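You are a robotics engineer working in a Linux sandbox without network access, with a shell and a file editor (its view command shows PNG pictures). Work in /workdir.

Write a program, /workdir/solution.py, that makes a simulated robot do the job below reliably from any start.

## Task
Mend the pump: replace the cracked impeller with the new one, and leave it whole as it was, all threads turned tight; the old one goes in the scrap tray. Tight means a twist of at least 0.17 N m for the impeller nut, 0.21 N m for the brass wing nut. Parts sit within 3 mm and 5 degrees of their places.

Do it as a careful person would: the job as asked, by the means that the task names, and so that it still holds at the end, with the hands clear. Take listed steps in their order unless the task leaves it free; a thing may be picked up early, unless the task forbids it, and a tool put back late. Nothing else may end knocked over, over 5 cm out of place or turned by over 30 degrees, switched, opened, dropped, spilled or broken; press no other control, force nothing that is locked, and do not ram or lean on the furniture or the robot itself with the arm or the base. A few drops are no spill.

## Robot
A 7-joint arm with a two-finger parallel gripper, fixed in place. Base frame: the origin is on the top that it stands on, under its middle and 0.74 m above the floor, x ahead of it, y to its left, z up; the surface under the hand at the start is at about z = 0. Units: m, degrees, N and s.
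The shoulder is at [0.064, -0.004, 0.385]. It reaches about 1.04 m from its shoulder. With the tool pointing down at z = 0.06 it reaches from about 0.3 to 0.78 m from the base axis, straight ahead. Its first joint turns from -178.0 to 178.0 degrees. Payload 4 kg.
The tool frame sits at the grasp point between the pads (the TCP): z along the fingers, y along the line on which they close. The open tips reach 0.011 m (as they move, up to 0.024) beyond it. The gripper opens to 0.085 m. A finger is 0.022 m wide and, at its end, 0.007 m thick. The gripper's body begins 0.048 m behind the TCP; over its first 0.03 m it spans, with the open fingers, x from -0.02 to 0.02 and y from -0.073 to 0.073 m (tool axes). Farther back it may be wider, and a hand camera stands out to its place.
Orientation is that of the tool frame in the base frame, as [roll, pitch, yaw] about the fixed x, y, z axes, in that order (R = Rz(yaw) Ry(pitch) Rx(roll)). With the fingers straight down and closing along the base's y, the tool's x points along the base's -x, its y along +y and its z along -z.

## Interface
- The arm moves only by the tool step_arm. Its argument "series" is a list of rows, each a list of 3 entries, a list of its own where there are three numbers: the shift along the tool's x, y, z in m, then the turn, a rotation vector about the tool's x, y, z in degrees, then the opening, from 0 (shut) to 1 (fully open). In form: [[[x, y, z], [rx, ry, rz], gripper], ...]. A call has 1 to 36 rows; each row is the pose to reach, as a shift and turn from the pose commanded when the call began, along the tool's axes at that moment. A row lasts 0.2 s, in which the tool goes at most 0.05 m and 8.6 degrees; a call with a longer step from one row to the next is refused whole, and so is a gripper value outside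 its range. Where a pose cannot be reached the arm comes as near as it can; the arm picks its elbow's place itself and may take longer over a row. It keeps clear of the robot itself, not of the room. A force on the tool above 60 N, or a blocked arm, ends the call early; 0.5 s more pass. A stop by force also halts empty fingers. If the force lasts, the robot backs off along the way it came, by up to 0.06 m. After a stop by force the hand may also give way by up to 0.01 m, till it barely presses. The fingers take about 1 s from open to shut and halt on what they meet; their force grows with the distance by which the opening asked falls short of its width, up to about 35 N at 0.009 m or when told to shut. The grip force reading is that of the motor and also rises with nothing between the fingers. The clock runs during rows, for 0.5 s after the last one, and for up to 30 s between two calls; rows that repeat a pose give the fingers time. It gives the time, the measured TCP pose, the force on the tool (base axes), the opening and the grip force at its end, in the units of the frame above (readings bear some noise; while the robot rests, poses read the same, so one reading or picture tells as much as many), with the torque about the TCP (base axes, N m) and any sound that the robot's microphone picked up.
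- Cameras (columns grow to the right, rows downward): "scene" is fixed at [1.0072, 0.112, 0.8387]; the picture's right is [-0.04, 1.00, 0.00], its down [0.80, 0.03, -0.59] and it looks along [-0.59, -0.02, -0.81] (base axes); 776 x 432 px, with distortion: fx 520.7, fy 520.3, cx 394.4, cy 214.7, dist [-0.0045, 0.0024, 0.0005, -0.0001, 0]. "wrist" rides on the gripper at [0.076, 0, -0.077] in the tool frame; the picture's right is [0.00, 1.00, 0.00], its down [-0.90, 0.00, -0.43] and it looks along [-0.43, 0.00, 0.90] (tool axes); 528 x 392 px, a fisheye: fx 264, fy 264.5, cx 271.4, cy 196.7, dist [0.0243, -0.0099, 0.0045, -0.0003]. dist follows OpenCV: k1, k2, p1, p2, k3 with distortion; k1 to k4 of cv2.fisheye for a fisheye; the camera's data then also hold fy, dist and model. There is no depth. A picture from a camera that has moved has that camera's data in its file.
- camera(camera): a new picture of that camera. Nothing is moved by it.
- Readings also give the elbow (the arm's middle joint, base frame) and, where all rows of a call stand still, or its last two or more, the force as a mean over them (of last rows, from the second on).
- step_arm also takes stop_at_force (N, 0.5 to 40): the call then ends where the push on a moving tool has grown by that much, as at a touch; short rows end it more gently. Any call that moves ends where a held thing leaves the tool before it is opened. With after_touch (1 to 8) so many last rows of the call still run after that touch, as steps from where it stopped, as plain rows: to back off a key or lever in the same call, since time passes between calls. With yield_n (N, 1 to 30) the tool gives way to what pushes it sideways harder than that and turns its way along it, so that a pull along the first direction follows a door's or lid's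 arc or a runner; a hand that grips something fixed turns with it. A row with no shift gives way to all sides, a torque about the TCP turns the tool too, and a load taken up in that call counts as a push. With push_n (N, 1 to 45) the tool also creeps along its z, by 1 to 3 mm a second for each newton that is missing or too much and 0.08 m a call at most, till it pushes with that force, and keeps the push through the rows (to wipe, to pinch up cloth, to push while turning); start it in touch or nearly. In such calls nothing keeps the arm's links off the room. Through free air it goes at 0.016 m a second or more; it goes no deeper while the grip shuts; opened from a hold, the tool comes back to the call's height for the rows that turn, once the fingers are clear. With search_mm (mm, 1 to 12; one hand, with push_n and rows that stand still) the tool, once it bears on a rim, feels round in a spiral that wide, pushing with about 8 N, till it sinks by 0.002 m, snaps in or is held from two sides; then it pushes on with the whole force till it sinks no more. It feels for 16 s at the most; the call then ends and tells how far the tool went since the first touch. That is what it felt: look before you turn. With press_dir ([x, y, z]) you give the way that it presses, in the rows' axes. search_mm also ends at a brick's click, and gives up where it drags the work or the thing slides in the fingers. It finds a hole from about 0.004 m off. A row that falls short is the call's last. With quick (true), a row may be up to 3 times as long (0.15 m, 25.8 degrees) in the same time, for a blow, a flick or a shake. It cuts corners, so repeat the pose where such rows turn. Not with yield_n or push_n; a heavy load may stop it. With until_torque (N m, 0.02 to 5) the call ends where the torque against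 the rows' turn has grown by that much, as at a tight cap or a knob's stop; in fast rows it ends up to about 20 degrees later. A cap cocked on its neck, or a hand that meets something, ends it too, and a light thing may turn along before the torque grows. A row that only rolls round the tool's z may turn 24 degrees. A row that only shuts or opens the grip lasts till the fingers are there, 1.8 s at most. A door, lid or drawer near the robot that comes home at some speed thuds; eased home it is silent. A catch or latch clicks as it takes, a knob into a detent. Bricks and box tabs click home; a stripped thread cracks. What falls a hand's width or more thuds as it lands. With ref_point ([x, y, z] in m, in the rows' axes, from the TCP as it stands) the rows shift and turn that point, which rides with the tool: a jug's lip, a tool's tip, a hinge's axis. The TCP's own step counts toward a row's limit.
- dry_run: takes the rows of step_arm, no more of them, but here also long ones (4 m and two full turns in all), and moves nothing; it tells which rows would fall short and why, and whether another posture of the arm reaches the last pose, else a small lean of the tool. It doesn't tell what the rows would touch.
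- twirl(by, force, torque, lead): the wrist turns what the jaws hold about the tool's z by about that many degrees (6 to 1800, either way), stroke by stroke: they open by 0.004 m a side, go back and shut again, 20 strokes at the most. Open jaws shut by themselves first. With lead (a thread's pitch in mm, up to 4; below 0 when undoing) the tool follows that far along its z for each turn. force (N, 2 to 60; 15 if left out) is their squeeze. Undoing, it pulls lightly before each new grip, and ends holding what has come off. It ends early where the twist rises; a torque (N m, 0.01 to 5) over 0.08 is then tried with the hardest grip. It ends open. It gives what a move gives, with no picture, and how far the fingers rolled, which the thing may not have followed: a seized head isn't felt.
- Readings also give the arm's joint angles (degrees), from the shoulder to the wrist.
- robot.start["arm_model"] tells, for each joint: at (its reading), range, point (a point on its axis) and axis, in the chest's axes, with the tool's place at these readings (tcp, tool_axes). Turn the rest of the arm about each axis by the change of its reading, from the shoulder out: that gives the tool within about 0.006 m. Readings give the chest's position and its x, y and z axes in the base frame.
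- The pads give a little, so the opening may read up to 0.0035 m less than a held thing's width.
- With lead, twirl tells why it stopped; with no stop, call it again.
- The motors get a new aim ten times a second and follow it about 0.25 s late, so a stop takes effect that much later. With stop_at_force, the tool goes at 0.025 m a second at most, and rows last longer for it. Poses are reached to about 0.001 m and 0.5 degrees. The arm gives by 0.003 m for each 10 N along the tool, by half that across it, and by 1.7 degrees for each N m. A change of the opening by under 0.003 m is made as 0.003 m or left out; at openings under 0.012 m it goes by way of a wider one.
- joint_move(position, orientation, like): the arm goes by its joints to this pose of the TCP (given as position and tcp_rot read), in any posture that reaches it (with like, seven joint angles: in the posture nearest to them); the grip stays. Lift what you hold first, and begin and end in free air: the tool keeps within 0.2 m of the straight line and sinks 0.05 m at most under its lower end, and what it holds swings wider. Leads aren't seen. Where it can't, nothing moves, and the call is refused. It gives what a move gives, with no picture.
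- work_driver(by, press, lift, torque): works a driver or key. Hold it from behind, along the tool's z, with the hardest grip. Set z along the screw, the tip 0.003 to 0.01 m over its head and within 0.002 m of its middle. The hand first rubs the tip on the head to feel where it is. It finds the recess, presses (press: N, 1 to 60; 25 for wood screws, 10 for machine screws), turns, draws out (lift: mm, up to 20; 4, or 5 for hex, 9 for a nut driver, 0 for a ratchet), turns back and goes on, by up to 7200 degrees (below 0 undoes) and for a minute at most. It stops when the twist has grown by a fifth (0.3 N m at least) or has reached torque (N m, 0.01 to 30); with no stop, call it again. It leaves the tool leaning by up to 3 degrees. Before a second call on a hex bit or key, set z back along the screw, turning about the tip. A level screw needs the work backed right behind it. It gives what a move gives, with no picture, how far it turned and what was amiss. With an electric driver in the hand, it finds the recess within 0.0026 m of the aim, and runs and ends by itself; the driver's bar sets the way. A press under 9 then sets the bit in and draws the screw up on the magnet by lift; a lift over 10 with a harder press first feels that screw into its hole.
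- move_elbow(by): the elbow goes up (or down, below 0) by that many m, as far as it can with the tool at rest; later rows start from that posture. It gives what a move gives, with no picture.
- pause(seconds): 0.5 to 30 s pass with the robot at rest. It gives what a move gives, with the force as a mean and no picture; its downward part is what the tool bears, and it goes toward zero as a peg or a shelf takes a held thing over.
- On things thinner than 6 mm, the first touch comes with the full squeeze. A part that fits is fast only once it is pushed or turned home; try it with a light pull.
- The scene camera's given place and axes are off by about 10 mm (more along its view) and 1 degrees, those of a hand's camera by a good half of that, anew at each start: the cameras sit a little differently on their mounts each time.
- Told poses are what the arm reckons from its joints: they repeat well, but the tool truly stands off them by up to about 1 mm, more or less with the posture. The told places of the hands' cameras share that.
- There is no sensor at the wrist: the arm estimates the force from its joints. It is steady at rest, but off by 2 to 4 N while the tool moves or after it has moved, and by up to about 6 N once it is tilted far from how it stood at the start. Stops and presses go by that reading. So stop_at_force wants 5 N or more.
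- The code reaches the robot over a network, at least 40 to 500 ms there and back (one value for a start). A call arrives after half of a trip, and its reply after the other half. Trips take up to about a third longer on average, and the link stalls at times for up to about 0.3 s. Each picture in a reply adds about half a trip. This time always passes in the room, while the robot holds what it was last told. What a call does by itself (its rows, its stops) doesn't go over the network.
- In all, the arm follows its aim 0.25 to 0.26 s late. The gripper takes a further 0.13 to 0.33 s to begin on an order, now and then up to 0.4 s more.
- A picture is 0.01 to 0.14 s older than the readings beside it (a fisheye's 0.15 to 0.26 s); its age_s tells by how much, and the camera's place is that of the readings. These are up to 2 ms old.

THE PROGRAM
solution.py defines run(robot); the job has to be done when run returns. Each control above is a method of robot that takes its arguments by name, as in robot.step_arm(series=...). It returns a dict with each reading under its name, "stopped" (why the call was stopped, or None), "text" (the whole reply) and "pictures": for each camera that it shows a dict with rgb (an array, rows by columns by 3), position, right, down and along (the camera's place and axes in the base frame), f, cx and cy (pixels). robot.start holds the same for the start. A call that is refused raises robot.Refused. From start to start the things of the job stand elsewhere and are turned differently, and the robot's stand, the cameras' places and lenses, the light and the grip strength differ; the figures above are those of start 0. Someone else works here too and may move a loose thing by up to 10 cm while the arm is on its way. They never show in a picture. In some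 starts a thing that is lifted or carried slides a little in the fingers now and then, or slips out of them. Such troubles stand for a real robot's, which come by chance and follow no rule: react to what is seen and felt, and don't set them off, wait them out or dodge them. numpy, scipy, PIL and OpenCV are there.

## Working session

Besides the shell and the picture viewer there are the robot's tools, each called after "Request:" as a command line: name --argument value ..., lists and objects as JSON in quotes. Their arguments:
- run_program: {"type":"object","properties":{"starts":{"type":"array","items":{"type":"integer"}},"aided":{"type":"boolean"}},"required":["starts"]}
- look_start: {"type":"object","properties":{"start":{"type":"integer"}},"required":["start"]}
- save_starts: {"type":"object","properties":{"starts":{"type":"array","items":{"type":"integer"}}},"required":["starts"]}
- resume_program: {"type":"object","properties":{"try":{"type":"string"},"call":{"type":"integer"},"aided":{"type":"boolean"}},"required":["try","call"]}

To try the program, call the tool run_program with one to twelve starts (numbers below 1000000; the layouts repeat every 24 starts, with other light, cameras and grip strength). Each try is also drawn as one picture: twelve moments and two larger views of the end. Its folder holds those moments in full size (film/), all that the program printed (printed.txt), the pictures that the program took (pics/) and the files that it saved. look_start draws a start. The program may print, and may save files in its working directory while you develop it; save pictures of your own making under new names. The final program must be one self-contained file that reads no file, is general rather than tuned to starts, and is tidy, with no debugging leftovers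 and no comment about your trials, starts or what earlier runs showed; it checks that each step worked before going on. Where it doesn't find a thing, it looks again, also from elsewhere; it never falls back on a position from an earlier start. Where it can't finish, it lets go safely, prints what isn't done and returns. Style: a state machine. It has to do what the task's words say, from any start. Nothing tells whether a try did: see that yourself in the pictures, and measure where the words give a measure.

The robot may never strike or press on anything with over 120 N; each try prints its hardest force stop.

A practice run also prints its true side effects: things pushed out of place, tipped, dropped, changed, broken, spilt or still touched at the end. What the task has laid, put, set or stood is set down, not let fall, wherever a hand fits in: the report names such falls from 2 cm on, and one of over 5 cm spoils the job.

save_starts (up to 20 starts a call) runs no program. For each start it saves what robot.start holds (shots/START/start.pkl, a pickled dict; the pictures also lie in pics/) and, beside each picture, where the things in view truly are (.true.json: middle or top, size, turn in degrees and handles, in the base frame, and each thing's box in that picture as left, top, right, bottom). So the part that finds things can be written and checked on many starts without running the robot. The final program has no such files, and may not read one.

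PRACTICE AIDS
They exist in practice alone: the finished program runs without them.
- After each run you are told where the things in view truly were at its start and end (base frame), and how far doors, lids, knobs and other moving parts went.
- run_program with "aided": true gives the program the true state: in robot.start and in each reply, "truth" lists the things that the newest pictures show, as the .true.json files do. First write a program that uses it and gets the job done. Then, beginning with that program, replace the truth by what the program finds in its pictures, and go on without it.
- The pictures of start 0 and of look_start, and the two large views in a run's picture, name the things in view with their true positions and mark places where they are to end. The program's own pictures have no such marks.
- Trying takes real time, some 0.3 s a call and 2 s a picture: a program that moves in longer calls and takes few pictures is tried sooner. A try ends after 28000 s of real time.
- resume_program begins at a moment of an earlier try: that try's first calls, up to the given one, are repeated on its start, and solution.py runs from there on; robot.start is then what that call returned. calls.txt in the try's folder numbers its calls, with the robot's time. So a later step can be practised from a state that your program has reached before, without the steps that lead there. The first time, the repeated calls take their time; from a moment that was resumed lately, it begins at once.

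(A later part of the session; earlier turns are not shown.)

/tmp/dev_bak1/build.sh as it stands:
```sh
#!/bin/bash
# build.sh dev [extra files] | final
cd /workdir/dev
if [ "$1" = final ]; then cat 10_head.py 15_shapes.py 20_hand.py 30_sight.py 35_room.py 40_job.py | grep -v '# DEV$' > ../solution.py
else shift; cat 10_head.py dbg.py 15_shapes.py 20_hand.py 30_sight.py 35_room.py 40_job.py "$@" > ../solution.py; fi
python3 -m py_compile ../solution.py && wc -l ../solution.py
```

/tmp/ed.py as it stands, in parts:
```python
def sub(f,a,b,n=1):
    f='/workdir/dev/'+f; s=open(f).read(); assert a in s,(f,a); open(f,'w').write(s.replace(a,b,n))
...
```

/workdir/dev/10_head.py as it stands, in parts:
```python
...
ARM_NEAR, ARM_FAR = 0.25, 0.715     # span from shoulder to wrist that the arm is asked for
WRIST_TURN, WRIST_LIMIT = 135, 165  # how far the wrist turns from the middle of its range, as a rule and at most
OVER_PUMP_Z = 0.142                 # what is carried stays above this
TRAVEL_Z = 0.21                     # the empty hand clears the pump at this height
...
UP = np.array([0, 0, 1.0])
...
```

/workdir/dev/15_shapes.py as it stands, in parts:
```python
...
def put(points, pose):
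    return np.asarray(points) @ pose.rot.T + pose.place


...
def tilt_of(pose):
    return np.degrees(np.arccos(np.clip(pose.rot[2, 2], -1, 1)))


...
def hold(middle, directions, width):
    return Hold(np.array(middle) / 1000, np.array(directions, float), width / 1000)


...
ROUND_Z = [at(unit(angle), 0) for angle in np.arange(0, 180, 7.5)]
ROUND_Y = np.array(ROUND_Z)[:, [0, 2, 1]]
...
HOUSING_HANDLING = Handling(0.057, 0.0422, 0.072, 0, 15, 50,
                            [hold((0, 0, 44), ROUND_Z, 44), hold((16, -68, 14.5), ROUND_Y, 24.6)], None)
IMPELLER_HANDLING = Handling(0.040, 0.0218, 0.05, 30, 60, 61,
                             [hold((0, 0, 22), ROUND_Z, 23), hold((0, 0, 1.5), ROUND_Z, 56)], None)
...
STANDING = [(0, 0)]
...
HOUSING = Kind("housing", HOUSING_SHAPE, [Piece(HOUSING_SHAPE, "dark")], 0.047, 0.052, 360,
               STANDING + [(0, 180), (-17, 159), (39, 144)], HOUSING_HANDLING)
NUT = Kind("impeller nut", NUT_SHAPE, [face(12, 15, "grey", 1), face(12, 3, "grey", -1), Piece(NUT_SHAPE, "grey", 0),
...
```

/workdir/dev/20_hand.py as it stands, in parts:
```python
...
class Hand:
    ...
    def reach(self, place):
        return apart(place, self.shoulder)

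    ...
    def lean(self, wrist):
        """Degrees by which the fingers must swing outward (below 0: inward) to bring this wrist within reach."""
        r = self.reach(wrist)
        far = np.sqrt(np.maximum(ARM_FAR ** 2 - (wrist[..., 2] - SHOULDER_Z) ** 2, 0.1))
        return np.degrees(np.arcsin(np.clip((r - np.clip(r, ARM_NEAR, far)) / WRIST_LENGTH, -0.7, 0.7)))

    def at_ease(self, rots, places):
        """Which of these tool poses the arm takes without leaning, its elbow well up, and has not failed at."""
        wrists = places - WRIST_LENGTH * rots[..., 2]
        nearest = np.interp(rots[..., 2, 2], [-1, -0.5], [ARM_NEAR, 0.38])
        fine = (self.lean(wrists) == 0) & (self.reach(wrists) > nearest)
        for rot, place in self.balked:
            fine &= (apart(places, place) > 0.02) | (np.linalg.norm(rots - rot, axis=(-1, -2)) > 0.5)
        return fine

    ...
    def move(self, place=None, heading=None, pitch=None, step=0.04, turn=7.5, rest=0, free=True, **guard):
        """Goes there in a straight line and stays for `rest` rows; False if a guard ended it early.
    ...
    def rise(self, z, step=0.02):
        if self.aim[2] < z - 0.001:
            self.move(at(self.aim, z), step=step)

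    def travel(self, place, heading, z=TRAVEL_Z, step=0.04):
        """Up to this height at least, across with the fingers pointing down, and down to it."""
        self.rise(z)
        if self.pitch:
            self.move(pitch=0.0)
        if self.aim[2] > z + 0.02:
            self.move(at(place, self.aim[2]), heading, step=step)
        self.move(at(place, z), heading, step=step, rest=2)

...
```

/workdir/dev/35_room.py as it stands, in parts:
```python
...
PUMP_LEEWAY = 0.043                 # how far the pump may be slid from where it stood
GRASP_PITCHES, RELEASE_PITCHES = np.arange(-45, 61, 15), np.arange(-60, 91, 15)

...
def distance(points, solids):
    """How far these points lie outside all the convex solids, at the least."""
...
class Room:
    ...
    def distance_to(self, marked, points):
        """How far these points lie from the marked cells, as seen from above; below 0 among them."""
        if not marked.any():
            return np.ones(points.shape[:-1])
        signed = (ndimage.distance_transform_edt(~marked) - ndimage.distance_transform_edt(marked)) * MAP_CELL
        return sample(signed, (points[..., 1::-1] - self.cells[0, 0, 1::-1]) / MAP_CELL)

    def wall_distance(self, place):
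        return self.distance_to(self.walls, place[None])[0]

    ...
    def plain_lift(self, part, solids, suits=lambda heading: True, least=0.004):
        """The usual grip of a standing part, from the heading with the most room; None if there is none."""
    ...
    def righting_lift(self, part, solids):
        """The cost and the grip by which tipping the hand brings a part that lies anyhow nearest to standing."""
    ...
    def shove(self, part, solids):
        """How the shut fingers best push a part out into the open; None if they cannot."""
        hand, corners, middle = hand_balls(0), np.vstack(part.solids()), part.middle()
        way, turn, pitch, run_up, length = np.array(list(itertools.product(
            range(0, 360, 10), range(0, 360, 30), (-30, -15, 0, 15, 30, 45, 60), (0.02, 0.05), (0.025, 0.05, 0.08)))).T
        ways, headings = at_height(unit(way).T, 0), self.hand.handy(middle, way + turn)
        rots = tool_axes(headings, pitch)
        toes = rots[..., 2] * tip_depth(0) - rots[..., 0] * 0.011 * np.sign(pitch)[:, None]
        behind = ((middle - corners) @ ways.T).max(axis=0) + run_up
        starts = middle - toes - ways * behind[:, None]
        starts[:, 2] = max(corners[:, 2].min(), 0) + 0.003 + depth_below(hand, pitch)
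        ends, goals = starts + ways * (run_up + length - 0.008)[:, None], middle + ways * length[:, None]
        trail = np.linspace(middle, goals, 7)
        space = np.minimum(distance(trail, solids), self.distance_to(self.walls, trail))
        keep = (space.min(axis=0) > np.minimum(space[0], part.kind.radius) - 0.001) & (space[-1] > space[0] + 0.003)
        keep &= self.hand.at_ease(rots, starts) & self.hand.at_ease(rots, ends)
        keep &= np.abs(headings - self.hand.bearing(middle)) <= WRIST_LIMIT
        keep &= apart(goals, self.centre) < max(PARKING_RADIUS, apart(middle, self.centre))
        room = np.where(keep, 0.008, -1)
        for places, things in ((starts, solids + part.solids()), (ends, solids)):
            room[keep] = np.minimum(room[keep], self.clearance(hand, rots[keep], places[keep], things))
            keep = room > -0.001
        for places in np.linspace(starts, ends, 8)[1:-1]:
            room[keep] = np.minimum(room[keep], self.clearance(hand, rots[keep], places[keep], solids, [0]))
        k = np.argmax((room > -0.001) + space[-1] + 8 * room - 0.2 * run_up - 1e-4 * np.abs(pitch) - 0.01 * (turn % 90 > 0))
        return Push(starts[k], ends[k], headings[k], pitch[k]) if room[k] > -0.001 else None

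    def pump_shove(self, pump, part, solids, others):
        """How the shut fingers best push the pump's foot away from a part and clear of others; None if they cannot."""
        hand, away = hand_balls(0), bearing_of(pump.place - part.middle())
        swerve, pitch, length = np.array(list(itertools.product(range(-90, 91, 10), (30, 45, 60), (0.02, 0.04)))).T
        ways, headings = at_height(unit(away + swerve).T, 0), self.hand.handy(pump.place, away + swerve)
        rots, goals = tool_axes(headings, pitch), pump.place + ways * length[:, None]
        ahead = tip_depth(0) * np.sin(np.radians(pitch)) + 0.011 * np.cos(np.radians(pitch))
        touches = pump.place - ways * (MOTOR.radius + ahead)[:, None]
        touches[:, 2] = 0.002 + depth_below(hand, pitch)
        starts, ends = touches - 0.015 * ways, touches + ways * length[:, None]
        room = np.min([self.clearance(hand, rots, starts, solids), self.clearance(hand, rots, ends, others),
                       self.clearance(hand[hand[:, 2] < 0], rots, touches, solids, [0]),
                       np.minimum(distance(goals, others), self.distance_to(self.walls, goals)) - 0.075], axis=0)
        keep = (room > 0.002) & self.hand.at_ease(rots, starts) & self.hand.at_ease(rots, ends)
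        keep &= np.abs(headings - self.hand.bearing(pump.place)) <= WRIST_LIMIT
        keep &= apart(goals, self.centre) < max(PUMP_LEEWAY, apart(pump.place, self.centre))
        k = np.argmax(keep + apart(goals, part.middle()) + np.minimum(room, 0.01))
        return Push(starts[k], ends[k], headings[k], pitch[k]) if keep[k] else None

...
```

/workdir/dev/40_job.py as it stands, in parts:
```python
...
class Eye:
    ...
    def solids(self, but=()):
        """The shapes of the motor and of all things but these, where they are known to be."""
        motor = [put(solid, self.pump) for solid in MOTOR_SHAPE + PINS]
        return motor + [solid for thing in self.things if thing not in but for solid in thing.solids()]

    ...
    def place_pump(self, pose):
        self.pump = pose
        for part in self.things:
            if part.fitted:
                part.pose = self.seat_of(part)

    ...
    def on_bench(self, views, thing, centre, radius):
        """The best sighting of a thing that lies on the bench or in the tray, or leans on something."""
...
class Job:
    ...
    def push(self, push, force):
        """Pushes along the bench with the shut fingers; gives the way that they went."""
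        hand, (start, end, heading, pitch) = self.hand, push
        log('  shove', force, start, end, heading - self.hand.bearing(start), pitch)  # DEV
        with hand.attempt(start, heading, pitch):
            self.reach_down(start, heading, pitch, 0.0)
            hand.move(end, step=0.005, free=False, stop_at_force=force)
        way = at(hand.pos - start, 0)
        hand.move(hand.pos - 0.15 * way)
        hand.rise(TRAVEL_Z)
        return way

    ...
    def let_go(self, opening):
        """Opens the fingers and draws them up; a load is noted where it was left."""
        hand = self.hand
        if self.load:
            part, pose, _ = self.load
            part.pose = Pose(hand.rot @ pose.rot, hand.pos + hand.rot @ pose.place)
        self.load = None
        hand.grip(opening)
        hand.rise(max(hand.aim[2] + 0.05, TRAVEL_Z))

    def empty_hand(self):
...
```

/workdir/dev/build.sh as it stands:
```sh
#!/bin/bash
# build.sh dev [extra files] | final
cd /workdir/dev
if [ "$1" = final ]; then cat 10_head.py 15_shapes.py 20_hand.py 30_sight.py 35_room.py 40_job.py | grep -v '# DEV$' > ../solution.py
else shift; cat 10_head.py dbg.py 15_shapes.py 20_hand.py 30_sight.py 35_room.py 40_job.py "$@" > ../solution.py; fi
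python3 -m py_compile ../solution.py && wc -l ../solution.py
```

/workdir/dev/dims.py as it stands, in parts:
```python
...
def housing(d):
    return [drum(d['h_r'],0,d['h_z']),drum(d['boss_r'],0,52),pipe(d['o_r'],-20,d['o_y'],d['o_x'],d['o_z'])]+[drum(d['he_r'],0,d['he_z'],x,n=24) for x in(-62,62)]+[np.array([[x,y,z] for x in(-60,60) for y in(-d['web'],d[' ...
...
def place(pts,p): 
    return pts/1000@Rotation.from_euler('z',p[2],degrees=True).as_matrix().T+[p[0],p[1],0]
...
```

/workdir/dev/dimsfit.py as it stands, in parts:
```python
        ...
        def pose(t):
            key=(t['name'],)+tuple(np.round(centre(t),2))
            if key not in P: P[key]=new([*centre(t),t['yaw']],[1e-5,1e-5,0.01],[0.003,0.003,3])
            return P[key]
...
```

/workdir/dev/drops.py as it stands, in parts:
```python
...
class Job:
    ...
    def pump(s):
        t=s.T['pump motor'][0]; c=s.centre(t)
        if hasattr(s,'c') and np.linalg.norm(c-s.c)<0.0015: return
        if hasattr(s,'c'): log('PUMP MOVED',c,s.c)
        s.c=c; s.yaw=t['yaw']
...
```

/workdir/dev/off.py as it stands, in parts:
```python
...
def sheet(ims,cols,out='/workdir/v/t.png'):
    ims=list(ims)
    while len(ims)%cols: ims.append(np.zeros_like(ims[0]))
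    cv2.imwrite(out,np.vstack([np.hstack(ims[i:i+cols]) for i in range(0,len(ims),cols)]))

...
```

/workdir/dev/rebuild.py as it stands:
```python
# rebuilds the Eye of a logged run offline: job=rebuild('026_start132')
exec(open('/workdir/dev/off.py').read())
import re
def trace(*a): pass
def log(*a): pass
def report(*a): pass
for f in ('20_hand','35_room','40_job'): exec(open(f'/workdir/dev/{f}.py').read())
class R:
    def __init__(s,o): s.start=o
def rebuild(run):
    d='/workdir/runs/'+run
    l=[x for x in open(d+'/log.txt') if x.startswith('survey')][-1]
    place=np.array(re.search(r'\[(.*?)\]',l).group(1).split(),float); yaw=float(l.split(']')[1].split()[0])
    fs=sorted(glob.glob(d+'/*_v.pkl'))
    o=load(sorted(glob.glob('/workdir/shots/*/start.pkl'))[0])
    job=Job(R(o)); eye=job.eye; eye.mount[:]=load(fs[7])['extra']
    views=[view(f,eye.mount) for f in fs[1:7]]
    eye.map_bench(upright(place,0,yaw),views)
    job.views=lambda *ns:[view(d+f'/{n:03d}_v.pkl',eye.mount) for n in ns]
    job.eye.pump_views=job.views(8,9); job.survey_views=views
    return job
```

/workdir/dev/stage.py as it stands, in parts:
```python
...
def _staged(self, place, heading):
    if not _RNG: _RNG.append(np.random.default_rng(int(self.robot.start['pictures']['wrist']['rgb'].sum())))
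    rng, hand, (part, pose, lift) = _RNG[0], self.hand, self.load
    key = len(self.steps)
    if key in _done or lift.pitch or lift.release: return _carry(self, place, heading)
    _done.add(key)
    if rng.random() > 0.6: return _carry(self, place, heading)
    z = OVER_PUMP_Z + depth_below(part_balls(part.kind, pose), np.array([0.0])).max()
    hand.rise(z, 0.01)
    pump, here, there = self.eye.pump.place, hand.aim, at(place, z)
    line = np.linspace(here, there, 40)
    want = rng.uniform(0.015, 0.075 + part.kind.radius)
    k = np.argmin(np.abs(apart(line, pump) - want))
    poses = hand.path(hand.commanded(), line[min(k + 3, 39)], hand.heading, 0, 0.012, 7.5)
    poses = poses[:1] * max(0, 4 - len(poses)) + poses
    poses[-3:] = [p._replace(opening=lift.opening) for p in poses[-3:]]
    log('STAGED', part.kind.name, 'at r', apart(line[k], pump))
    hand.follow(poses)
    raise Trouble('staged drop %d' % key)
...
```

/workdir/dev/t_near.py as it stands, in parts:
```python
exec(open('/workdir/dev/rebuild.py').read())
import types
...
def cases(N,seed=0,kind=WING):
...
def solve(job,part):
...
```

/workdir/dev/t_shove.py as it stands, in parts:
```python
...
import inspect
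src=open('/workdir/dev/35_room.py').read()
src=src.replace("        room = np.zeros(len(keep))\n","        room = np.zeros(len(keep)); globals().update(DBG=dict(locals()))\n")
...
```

```bash
cd /workdir; cat dev/ed.py; cat > /tmp/e.py <<'E'
exec(open('/workdir/dev/ed.py').read())
E
grep -n 'STAGED wing' -A40 runs/028_start156/log.txt | tail -45 | cut -c1-200; cat dev/off.py
```

```text
def sub(f,a,b,n=1):
    f='/workdir/dev/'+f; s=open(f).read(); assert a in s,(f,a); open(f,'w').write(s.replace(a,b,n))
def between(f,a,b,new):
    f='/workdir/dev/'+f; s=open(f).read(); i=s.index(a); j=s.index(b,i) if b else len(s); open(f,'w').write(s[:i]+new+s[j:])
42-== next_step wing nut 390.1
43-  pump 0.7483 [ 0.0899 -0.2634] 0.1015
44-== strip wing nut 401.2
45-  grasp wing nut [0.323  0.5522 0.1442] 25.7143
46:STAGED wing nut at r 0.0623
47-   !! 526.2 heard: thud
48-TROUBLE strip staged drop 9 526.2
49-== recover wing nut 526.2
50-  pump 0.8625 [ 0.1798 -0.0886] -0.0705
51-  on pump [0.0, 0.03, 0.05]
52-  look wing nut [0.3225 0.4898] 0.6928 0.0519
53-  found#35 wing nut [0.3608 0.5598 0.01  ] tilt 0 q0.81  ERR [-0. -0.  0.] yaw 1 truetilt 0
54-  look wing nut [0.3608 0.5598] 0.833 0.0
55-  found#37 wing nut [0.3607 0.5596 0.01  ] tilt 0 q0.95  ERR [-0. -0.  0.] yaw -0 truetilt 0
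56-  shove 40.0 [0.413  0.4592 0.0266] [0.3609 0.4768 0.0266] 108.9057 45.0
57-  pump 0.7907 [-24.2682   9.2658] -2.4971
58-  pump 0.8366 [ 0.0688 -0.1062] -0.0397
59-  look wing nut [0.3607 0.5596] 0.8141 0.0
60-  found#43 wing nut [0.3611 0.5595 0.01  ] tilt 0 q0.93  ERR [ 0. -0.  0.] yaw -1 truetilt 0
61-TROUBLE recover the fingers cannot get at the wing nut 628.5
62-== recover wing nut 628.5
63-  look wing nut [0.3611 0.5595] 0.8073 0.0
64-  found#45 wing nut [0.3609 0.5598 0.01  ] tilt 0 q0.93  ERR [-0. -0.  0.] yaw -0 truetilt 0
65-  look wing nut [0.3609 0.5598] 0.7953 0.0
66-  found#47 wing nut [0.3609 0.5598 0.01  ] tilt 0 q0.92  ERR [-0. -0.  0.] yaw -0 truetilt 0
67-TROUBLE recover the fingers cannot get at the wing nut 649.2
68-== recover wing nut 649.2
69-  look wing nut [0.3609 0.5598] 0.7924 0.0
70-  found#49 wing nut [0.3608 0.5598 0.01  ] tilt 0 q0.91  ERR [-0. -0.  0.] yaw 0 truetilt 0
71-  look wing nut [0.3608 0.5598] 0.8044 0.0
72-  found#51 wing nut [0.3609 0.5599 0.01  ] tilt 0 q0.92  ERR [-0. -0.  0.] yaw -1 truetilt 0
73-TROUBLE recover the fingers cannot get at the wing nut 670.5
74-== recover wing nut 670.5
75-  look wing nut [0.3609 0.5599] 0.8024 0.0
76-  found#53 wing nut [0.3611 0.5597 0.01  ] tilt 0 q0.92  ERR [ 0. -0.  0.] yaw -1 truetilt 0
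77-  look wing nut [0.3611 0.5597] 0.8027 0.0
78-  found#55 wing nut [0.361  0.5599 0.01  ] tilt 0 q0.92  ERR [ 0. -0.  0.] yaw -1 truetilt 0
79-TROUBLE recover the fingers cannot get at the wing nut 691.5
80-== recover wing nut 691.5
81-  look wing nut [0.361  0.5599] 0.8032 0.0
82-  found#57 wing nut [0.361  0.5598 0.01  ] tilt 0 q0.92  ERR [ 0. -0.  0.] yaw -1 truetilt 0
83-  look wing nut [0.361  0.5598] 0.803 0.0
84-  found#59 wing nut [0.361  0.5597 0.01  ] tilt 0 q0.92  ERR [ 0. -0.  0.] yaw 0 truetilt 0
85-TROUBLE recover the fingers cannot get at the wing nut 711.8
86-== recover wing nut 711.8
import sys,pickle,glob,os,time
for f in ('10_head','15_shapes','30_sight'): exec(open(f'/workdir/dev/{f}.py').read())
def load(f): return pickle.load(open(f,'rb'))
def view(f,mount): 
    o=load(f); v=View(o['pictures']['wrist'],mount); v.truth=o.get('truth',[]); v.name=f; return v
def tr(v,name): return [t for t in v.truth if t['name']==name]
def centre(t):
    c=np.array(t['centre'][:2])
    if t['name']=='pump housing': c=c+0.017*unit(t['yaw']+90)
    if t['name']=='pump motor': c=c-0.008*unit(t['yaw']+90)
    return c
def draw(v,pts,s=3,box=None,size=None,extra=()):
    im=(255*(v.picture['rgb'][...,::-1]/255.)**0.7).astype(np.uint8); px=v.project(pts)
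    if box is None:
        c=(px.min(0)+px.max(0))/2; w=int(max((px.max(0)-px.min(0)).max()/2+10,20))
    else: c,w=box
    s=size/(2*w); M=np.array([[s,0,-(c[0]-w)*s],[0,s,-(c[1]-w)*s]]); im=cv2.warpAffine(im,M,(size,size),flags=cv2.INTER_CUBIC)
    for p in px: cv2.circle(im,tuple(np.round((p-c+w)*s).astype(int)),1,(0,255,0),-1)
    for p in extra: cv2.circle(im,tuple(np.round((p-c+w)*s).astype(int)),1,(0,0,255),-1)
    return im
def sheet(ims,cols,out='/workdir/v/t.png'):
    ims=list(ims)
    while len(ims)%cols: ims.append(np.zeros_like(ims[0]))
    cv2.imwrite(out,np.vstack([np.hstack(ims[i:i+cols]) for i in range(0,len(ims),cols)]))

MOUNTS=pickle.load(open('/workdir/dev/fit.pk','rb'))[1]
def show(v,kind,pose,size=260):
    pts=[v.outline([put(s,pose) for s in p.solids])[0] for p in showing(kind,pose.rot)]
    pts=np.vstack(pts+[pose.place[None]]); return draw(v,pts,size=size)
def label(im,t): cv2.putText(im,t,(3,14),0,0.45,(0,255,255),1); return im
CAL={d:(m,Pose(r,p)) for d,(m,r,p) in pickle.load(open('/workdir/dev/cal.pk','rb')).items()}
MOUNTS={d:m for d,(m,p) in CAL.items()}
```

View /workdir/runs/028_start156/film.png

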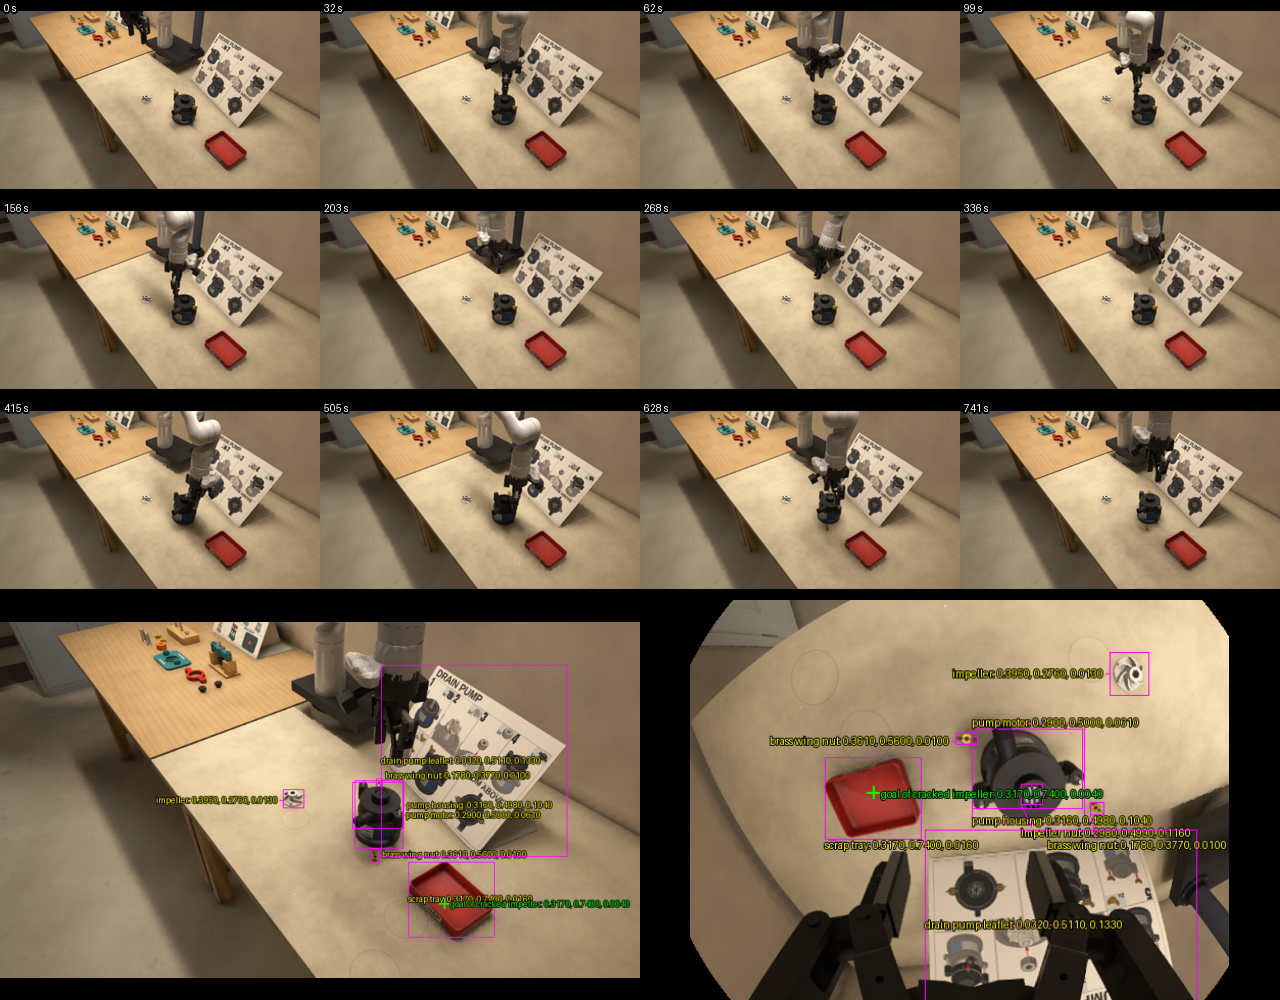

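```bash
cd /workdir; cat > /tmp/t1.py <<'E'
import sys; mode=sys.argv[1]; sys.argv=['x']
src=open('/workdir/dev/t_near.py').read().split("if __name__")[0]; exec(src)
def pumped(job,part):
    eye=job.eye; keep=eye.pump; r=-1
    for k in range(2):
        others=[s for t in eye.things if not t.fitted and t is not part for s in t.solids()]
        p=eye.room.pump_shove(eye.pump,part,eye.solids(),others)
        if not p: break
        d=p.end-p.start; L=np.linalg.norm(d); eye.place_pump(eye.pump._replace(place=eye.pump.place+d/L*(L-.015-.008)))
        r=solve(job,part)
        if r>=0: break
    eye.place_pump(keep); return r
out=[]; t0=time.time()
for n,job,part in cases(40,seed=int(mode)):
    eye=job.eye
    r=solve(job,part)
    if r>=0: continue
    s='%d: pump %d'%(n,pumped(job,part))
    for t in job.wings+[eye.housing]:
        if t is not part: t.fitted=False; t.pose=None
    r=solve(job,part); s+=' bare %d'%r
    if r<0: s+=' both %d'%pumped(job,part)
    print(s,flush=True)
print(time.time()-t0)
E
(OMP_NUM_THREADS=1 timeout 560 python3 /tmp/t1.py 0 > /tmp/a.txt 2>&1 & OMP_NUM_THREADS=1 timeout 560 python3 /tmp/t1.py 1 > /tmp/b.txt 2>&1; wait); paste /tmp/a.txt /tmp/b.txt
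```

```text
3: pump -1 bare -1 both 0	2: pump 0 bare -1 both 0
4: pump 0 bare -1 both 0	6: pump 0 bare -1 both 0
6: pump 1 bare 3	8: pump 0 bare -1 both 0
9: pump 0 bare 0	19: pump 0 bare -1 both 0
17: pump 0 bare 2	22: pump 0 bare -1 both 0
19: pump -1 bare -1 both 0	24: pump 0 bare -1 both 0
21: pump 0 bare 0	34: pump 1 bare 3
22: pump 1 bare -1 both 1	37: pump 0 bare -1 both 0
23: pump 1 bare -1 both 0	139.66621613502502
26: pump 0 bare 1	
27: pump 1 bare 3	
28: pump 1 bare 2	
30: pump 0 bare -1 both 0	
38: pump 1 bare -1 both 1	
227.28331208229065	
```

```bash
cd /workdir; awk '$1>560 && $1<600' runs/028_start156/trace.txt | cut -c1-200; grep -A3 'shove 40' runs/028_start155/log.txt | cut -c1-200;  awk '$1>225 && $1<260' runs/028_start155/trace.txt | cut -c1-200; awk '$1>1400 && $1<1420' runs/028_start153/trace.txt | cut -c1-200
```

```text
560.6 [0.361, 0.56, 0.2105] [180.0, -0.1, 141.7] [0.3, -0.6, 0.2] [-0.1, 0.14, -0.07] 0.0849 0.2 [70.6, 55.0, 22.0, 57.0, -19.1, 71.0, 90.6] 
566.7 [0.3611, 0.5595, 0.2096] [179.8, 0.2, -18.5] [-0.7, 1.8, -1.6] [-0.22, 0.2, 0.01] 0.0849 0.0 [81.6, 61.5, 53.7, 57.5, -46.2, 79.8, -56.4] 
577.6 [0.413, 0.4589, 0.2102] [-180.0, 0.2, 161.3] [-1.8, 3.3, -0.7] [-0.64, -0.2, -0.07] 0.0 33.5 [60.4, 46.8, 15.4, 73.5, -12.5, 61.2, 117.6] 
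579.7 [0.4132, 0.4591, 0.2101] [-179.7, -45.1, 161.1] [1.1, 1.4, 1.5] [-0.39, 0.09, 0.07] 0.0 32.7 [33.7, 68.2, -3.3, 43.0, -32.2, 97.4, 129.7] 
582.1 [0.4125, 0.4591, 0.0767] [-179.6, -45.1, 161.1] [0.7, 1.8, 0.8] [-0.37, 0.19, 0.27] 0.0 32.6 [33.9, 80.0, -2.6, 41.3, -32.1, 89.2, 135.7] 
583.3 [0.4138, 0.4591, 0.0767] [179.7, -44.9, 161.6] [0.0, 1.4, 0.4] [-0.27, 0.05, 0.04] 0.0 32.8 [33.8, 79.8, -2.7, 41.8, -32.1, 88.7, 136.2] 
586.3 [0.4127, 0.4593, 0.0268] [179.7, -44.9, 161.6] [1.7, 2.8, 1.8] [-0.66, 0.06, 0.36] 0.0 33.3 [34.3, 85.3, -1.1, 38.2, -33.5, 87.4, 137.8] 
589.5 [0.3723, 0.4716, 0.0272] [179.5, -43.8, 161.4] [14.1, -2.7, -2.7] [-0.36, 0.02, 0.33] 0.0 32.8 [36.9, 80.3, -2.6, 50.8, -33.9, 78.3, 139.2] 
590.5 [0.379, 0.4699, 0.0269] [179.7, -44.9, 161.7] [-1.3, 3.0, 0.2] [-0.45, 0.01, 0.24] 0.0 32.4 [36.1, 81.9, -2.9, 47.3, -33.4, 81.1, 138.8] 
593.2 [0.3789, 0.4699, 0.2106] [179.6, -44.8, 161.6] [-1.2, 1.6, -1.1] [-0.22, 0.03, 0.07] 0.0 32.3 [36.1, 64.0, -2.8, 52.5, -33.7, 91.4, 131.3] 
595.2 [0.3793, 0.4699, 0.2106] [179.9, 0.0, 161.0] [-0.1, 1.6, -2.1] [-0.32, -0.01, 0.02] 0.0851 0.0 [63.6, 45.4, 14.8, 76.3, -12.2, 59.8, 114.2] 
597.0 [0.3218, 0.4891, 0.2098] [179.9, -0.1, 141.7] [2.0, 1.0, -0.8] [-0.32, 0.28, 0.04] 0.0851 0.1 [73.1, 44.4, 20.6, 79.8, -16.9, 58.7, 92.6] 
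  shove 40.0 [0.3138 0.404  0.0266] [0.2893 0.4533 0.0266] 58.6431 45.0
  pump 0.7593 [-9.214  22.1569] 2.3395
  pump 0.7445 [ 0.1669 -0.3046] 0.0114
  look wing nut [0.2547 0.4209] 0.8 0.0
225.3 [0.2996, 0.441, 0.027] [179.7, -44.1, 116.0] [8.4, -24.4, 8.1] [-0.12, -0.38, 0.06] 0.0 26.0 [8.9, 76.2, -40.4, 108.0, -54.7, 6.1, 148.9] 
226.1 [0.3012, 0.4355, 0.0266] [179.9, -45.1, 116.5] [-1.5, 0.9, 1.1] [-0.18, -0.39, -0.23] 0.0 25.6 [8.9, 75.7, -38.2, 107.7, -58.5, 9.4, 153.4] 
228.6 [0.3018, 0.4353, 0.2104] [179.7, -45.0, 116.6] [-1.2, 1.1, 1.0] [-0.13, -0.43, -0.17] 0.0 25.5 [14.9, 44.3, -29.6, 112.0, -53.4, 30.4, 128.4] 
230.8 [0.3024, 0.4357, 0.3705] [-179.8, -44.8, 116.3] [-2.1, 1.4, 0.9] [-0.22, -0.38, -0.25] 0.0853 0.1 [16.5, 25.0, -25.9, 102.5, -43.3, 52.2, 103.7] 
234.1 [0.271, 0.4895, 0.3699] [-179.8, -0.2, 146.7] [0.3, 0.2, 0.1] [-0.05, -0.18, 0.0] 0.0853 0.0 [74.7, 32.5, 15.2, 69.2, -8.5, 79.5, 86.5] 
234.8 [0.2709, 0.4894, 0.3698] [179.7, 0.3, 146.7] [1.0, 1.1, 0.3] [-0.2, -0.03, -0.01] 0.0853 0.0 [75.2, 32.2, 15.4, 69.8, -8.0, 78.8, 86.1] 
236.6 [0.2716, 0.4897, 0.2101] [179.7, 0.3, 146.7] [-0.1, 1.6, 0.0] [-0.21, -0.13, 0.1] 0.0853 0.1 [74.5, 41.3, 13.3, 84.8, -10.3, 54.9, 88.3] 
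242.2 [0.2713, 0.4898, 0.2096] [-179.7, 0.0, -13.4] [0.3, -0.7, 1.1] [0.03, 0.02, -0.02] 0.0853 0.1 [95.3, 49.9, 53.2, 85.9, -42.4, 65.5, -47.5] 
245.1 [0.2626, 0.5118, 0.2103] [-179.9, 0.0, -11.6] [-0.8, -0.3, 1.0] [-0.03, -0.24, 0.02] 0.0853 0.0 [95.4, 51.3, 52.2, 81.6, -42.0, 67.5, -49.1] 
250.7 [0.2624, 0.5119, 0.2102] [179.9, 0.2, 148.4] [-1.3, 0.5, -0.1] [-0.07, -0.3, 0.03] 0.0853 0.0 [75.8, 43.2, 13.2, 80.7, -10.5, 57.2, 88.0] 
252.5 [0.2544, 0.4217, 0.2101] [180.0, 0.2, 145.1] [0.4, 1.5, 0.6] [-0.33, 0.12, 0.06] 0.0853 0.1 [74.8, 34.1, 14.4, 99.5, -10.7, 47.7, 89.6] 
258.0 [0.2547, 0.4205, 0.2097] [179.9, 0.2, -14.6] [0.7, 0.6, 0.8] [-0.11, -0.05, 0.03] 0.0853 0.0 [99.2, 44.0, 56.1, 100.5, -42.2, 59.5, -41.9] 
1400.9 [0.1649, 0.2553, 0.3197] [179.9, 0.2, -12.4] [-1.1, -0.1, 0.0] [0.08, -0.13, -0.17] 0.0851 0.0 [41.7, 3.3, -26.5, 121.2, 1.5, 56.0, -81.4] 
1406.5 [0.1653, 0.2556, 0.3202] [179.9, -0.2, 147.5] [-1.4, -0.7, -0.4] [0.35, -0.33, 0.05] 0.0851 0.0 [32.5, 3.7, -36.1, 121.0, 2.4, 55.9, 77.5] 
1410.7 [0.1448, 0.193, 0.32] [-177.5, 6.8, 85.8] [-1.5, 0.8, -2.4] [-0.05, -0.25, 0.05] 0.0464 0.1 [30.7, -0.4, -34.4, 124.9, -0.2, 62.7, 20.7] 
1412.3 [0.1447, 0.1934, 0.2097] [-177.7, 6.8, 85.7] [-1.6, -0.7, -0.8] [0.17, -0.32, 0.02] 0.0464 0.2 [41.9, 16.4, -29.1, 137.1, 12.6, 36.4, 4.4] 
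1413.4 [0.1448, 0.1934, 0.21] [179.7, 14.9, 85.7] [-1.1, -1.0, -0.9] [0.14, 0.01, -0.04] 0.0464 0.1 [50.3, 21.2, -26.8, 131.5, 16.9, 45.6, -4.6] 
1415.1 [0.1445, 0.1938, 0.1282] [-180.0, 15.2, 85.5] [-2.2, -0.5, 0.3] [0.16, -0.3, 0.13] 0.0464 0.1 [58.2, 35.2, -17.7, 135.5, 28.0, 28.7, -15.4] 
1416.3 [0.1439, 0.1918, 0.1751] [-179.9, 14.7, 85.6] [-2.3, -0.4, 1.7] [0.04, -0.28, 0.09] 0.0464 0.1 [52.6, 26.8, -24.1, 134.2, 21.5, 37.8, -9.0] 
1417.5 [0.1439, 0.1926, 0.175] [-179.9, 14.7, 85.6] [-2.6, -0.9, 1.6] [0.03, -0.3, 0.16] 0.0664 0.0 [52.7, 26.8, -24.0, 134.1, 21.5, 37.9, -9.1] 
1418.7 [0.1441, 0.1927, 0.2259] [180.0, 15.1, 85.6] [-3.3, 0.2, -1.1] [-0.05, -0.36, 0.17] 0.0664 0.1 [48.4, 18.8, -28.5, 130.3, 14.9, 49.1, -2.4] 
```

```bash
cd /workdir; cp -r dev /tmp/dev_bak2; cat > /tmp/e.py <<'E'
exec(open('/workdir/dev/ed.py').read())
sub('20_hand.py','''    def travel(self, place''','''    def withdraw(self):
        """Draws the empty hand up clear of the work, turning the fingers downward on the last stretch."""
        self.rise(TRAVEL_Z - 0.04)
        self.move(self.aim + 0.04 * UP, pitch=0.0)

    def travel(self, place''')
sub('40_job.py','''        hand.move(hand.pos - 0.15 * way)
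        hand.rise(TRAVEL_Z)
''','''        hand.move(hand.pos - 0.15 * way)
        hand.withdraw()
''')
sub('40_job.py','''        hand.rise(max(hand.aim[2] + 0.05, TRAVEL_Z))
''','''        hand.withdraw()
''')
sub('20_hand.py','''        fine = (self.lean(wrists) == 0) & (self.reach(wrists) > nearest)
''','''        fine = (self.lean(wrists) == 0) & (self.reach(wrists) > nearest) & (self.reach(places) > TOOL_NEAR)
''')
sub('10_head.py','''WRIST_TURN, WRIST''','''TOOL_NEAR = 0.275                   # the tool comes down to the bench no nearer to the base than this
WRIST_TURN, WRIST''')
sub('15_shapes.py','''                            [hold((0, 0, 44), ROUND_Z, 44), hold((16, -68, 14.5), ROUND_Y, 24.6)], None)''',
'''                            [hold((0, 0, 44), ROUND_Z, 44), hold((16, -68, 14.5), ROUND_Y, 24.6)]
                            + [hold((x, 0, 16), [(0, 1, 0)], 21.2) for x in (-62, 62)], None)''')
sub('15_shapes.py','''               STANDING + [(0, 180), (-17, 159), (39, 144)], HOUSING_HANDLING)''',
'''               STANDING + [(0, 180), (-17, 159), (39, 144)] + [(turn, 90) for turn in (-144, -60, 48, 144)],
               HOUSING_HANDLING)''')
sub('35_room.py','''        space = np.minimum(distance(trail, solids), self.distance_to(self.walls, trail))
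''','''        space = np.min([distance(trail, solids), self.distance_to(self.walls, trail), self.hand.reach(trail) - TOOL_NEAR],
                       axis=0)
''')
sub('35_room.py','''(30, 45, 60), (0.02, 0.04)))).T''','''(30, 45, 60), PUMP_SLIDES))).T''')
sub('35_room.py','''touches + ways * length[:, None]
        room''','''touches + ways * (length + PUSH_GIVE)[:, None]
        room''')
sub('35_room.py','''GRASP_PITCHES, RELEASE''','''PUMP_SLIDES, PUSH_GIVE = (0.012, 0.025, 0.04), 0.01     # lengths of such a slide, and how far the arm gives in it
GRASP_PITCHES, RELEASE''')
E
python3 /tmp/e.py
cat > /tmp/t2.py <<'E'
exec(open('/workdir/dev/rebuild.py').read())
def off_pump(job,names):
    for t in job.eye.things:
        if t.kind.name in names: t.fitted=False; t.pose=None
job=rebuild('028_start158'); eye=job.eye; off_pump(job,['wing nut','housing'])
for ns,c in (((32,33),(.2627,.43)),((34,35),(.323,.49)),((36,37),(.153,.4)),((40,41),(.153,.6))):
    vs=job.views(*ns); t0=time.time(); s=eye.on_bench(vs,eye.housing,np.array([*c,0]),.22)
    print(ns,vs[0].place.round(2),s.quality,s.pose and put([0,-.017,.026],s.pose).round(3),s.pose and tilt_of(s.pose),time.time()-t0)
eye.housing.pose=s.pose
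print(eye.room.wall_distance(np.array([.159,.48,0])))
sheet([cv2.resize(v.picture['rgb'][...,::-1],None,fx=1,fy=1) for v in job.views(34,35,36,37)],2)
E
OMP_NUM_THREADS=1 python3 /tmp/t2.py; grep -n 'found#' runs/028_start158/log.txt | tail -3
```

```text
(32, 33) [0.26 0.54 0.29] 0.4611827 [0.139 0.479 0.061] 89.99999999999999 3.7624948024749756
(34, 35) [0.23 0.4  0.4 ] 0.41413546 [0.16  0.481 0.061] 89.99999999999999 2.0692880153656006
(36, 37) [0.29 0.36 0.29] 0.0 None None 0.01996159553527832
(40, 41) [0.08 0.48 0.4 ] 0.37324828 [0.16  0.48  0.061] 89.99999999999999 2.3974742889404297
0.035941749847935064
24:  found#19 wing nut [0.3506 0.3244 0.01  ] tilt 0 q0.85  ERR [ 1.  0. -0.] yaw -2 truetilt 0
28:  found#23 wing nut [0.351  0.3238 0.01  ] tilt 0 q0.80  ERR [ 1. -0.  0.] yaw -2 truetilt 0
35:  found#27 wing nut [0.2333 0.5992 0.01  ] tilt 0 q0.98  ERR [1. 0. 0.] yaw 0 truetilt 0
```

```bash
cd /workdir; cat > /tmp/t3.py <<'E'
exec(open('/workdir/dev/rebuild.py').read())
def off_pump(job,names):
    for t in job.eye.things:
        if t.kind.name in names: t.fitted=False; t.pose=None
def fmt(l): return l and [np.round(x,3).tolist() for x in l]
job=rebuild('028_start158'); eye=job.eye; off_pump(job,['wing nut','housing']); h=eye.housing
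h.pose=eye.on_bench(job.views(34,35),h,np.array([.323,.49,0]),.22).pose
t0=time.time(); c,l=eye.room.righting_lift(h,eye.solids(but=[h])); print(158,c,fmt(l),time.time()-t0)
job=rebuild('028_start153'); eye=job.eye; off_pump(job,['wing nut','housing']); h=eye.housing
for ns in ((112,113),(154,155)):
    h.pose=eye.on_bench(job.views(*ns),h,np.array([.165,.22,0]),.22).pose
    t0=time.time(); c,l=eye.room.righting_lift(h,eye.solids(but=[h])); print(153,h.pose.place,c,fmt(l),time.time()-t0, fmt(eye.room.shove(h,eye.solids(but=[h]))))
job=rebuild('028_start156'); eye=job.eye; off_pump(job,['wing nut']); w=job.wings[1]
w.pose=eye.on_bench(job.views(36,37),w,np.array([.36,.56,0]),.05).pose
for k in range(3):
    sol=eye.solids(but=[w]); a=eye.room.plain_lift(w,sol); b=eye.room.righting_lift(w,sol)[1]; c=eye.room.shove(w,sol); print(156,fmt(a),fmt(b),fmt(c))
    if a or b or c: break
    p=eye.room.pump_shove(eye.pump,w,eye.solids(),[s for t in eye.things if not t.fitted and t is not w for s in t.solids()]); print(fmt(p))
    if not p: break
    d=p.end-p.start; L=np.linalg.norm(d); eye.place_pump(eye.pump._replace(place=eye.pump.place+d/L*(L-.015-.013)))
E
OMP_NUM_THREADS=1 python3 /tmp/t3.py
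```

```text
158 -71.84141303390533 [[0.187, 0.473, 0.061], 184.192, 30.0, 0.066, 0.044, -45] 0.19452667236328125
153 [0.16532483 0.25526799 0.052     ] -23.246847993989643 [[0.245, 0.249, 0.045], -4.468, -45.0, 0.043, 0.021, 90] 0.17890191078186035 [[0.236, 0.214, 0.029], [0.157, 0.26, 0.029], 150.0, 15.0]
153 [0.17150153 0.22683248 0.052     ] -42.25 [[0.242, 0.223, 0.045], -3.008, -45.0, 0.043, 0.021, 90] 0.09621453285217285 None
156 None None None
[[0.413, 0.459, 0.027], [0.351, 0.48, 0.027], 161.328, 45.0]
156 None [[0.363, 0.565, 0.035], 64.621, 0.0, 0.026, 0.004, 0] [[0.334, 0.57, 0.029], [0.366, 0.551, 0.029], 60.0, -15.0]
```

```bash
cd /workdir; sed -i 's/if rng.random() > 0.6: return/if rng.random() > 0.6 and part.kind is not HOUSING: return/' dev/stage.py; dev/build.sh dev stage.py
```

```text
1659 ../solution.py
```

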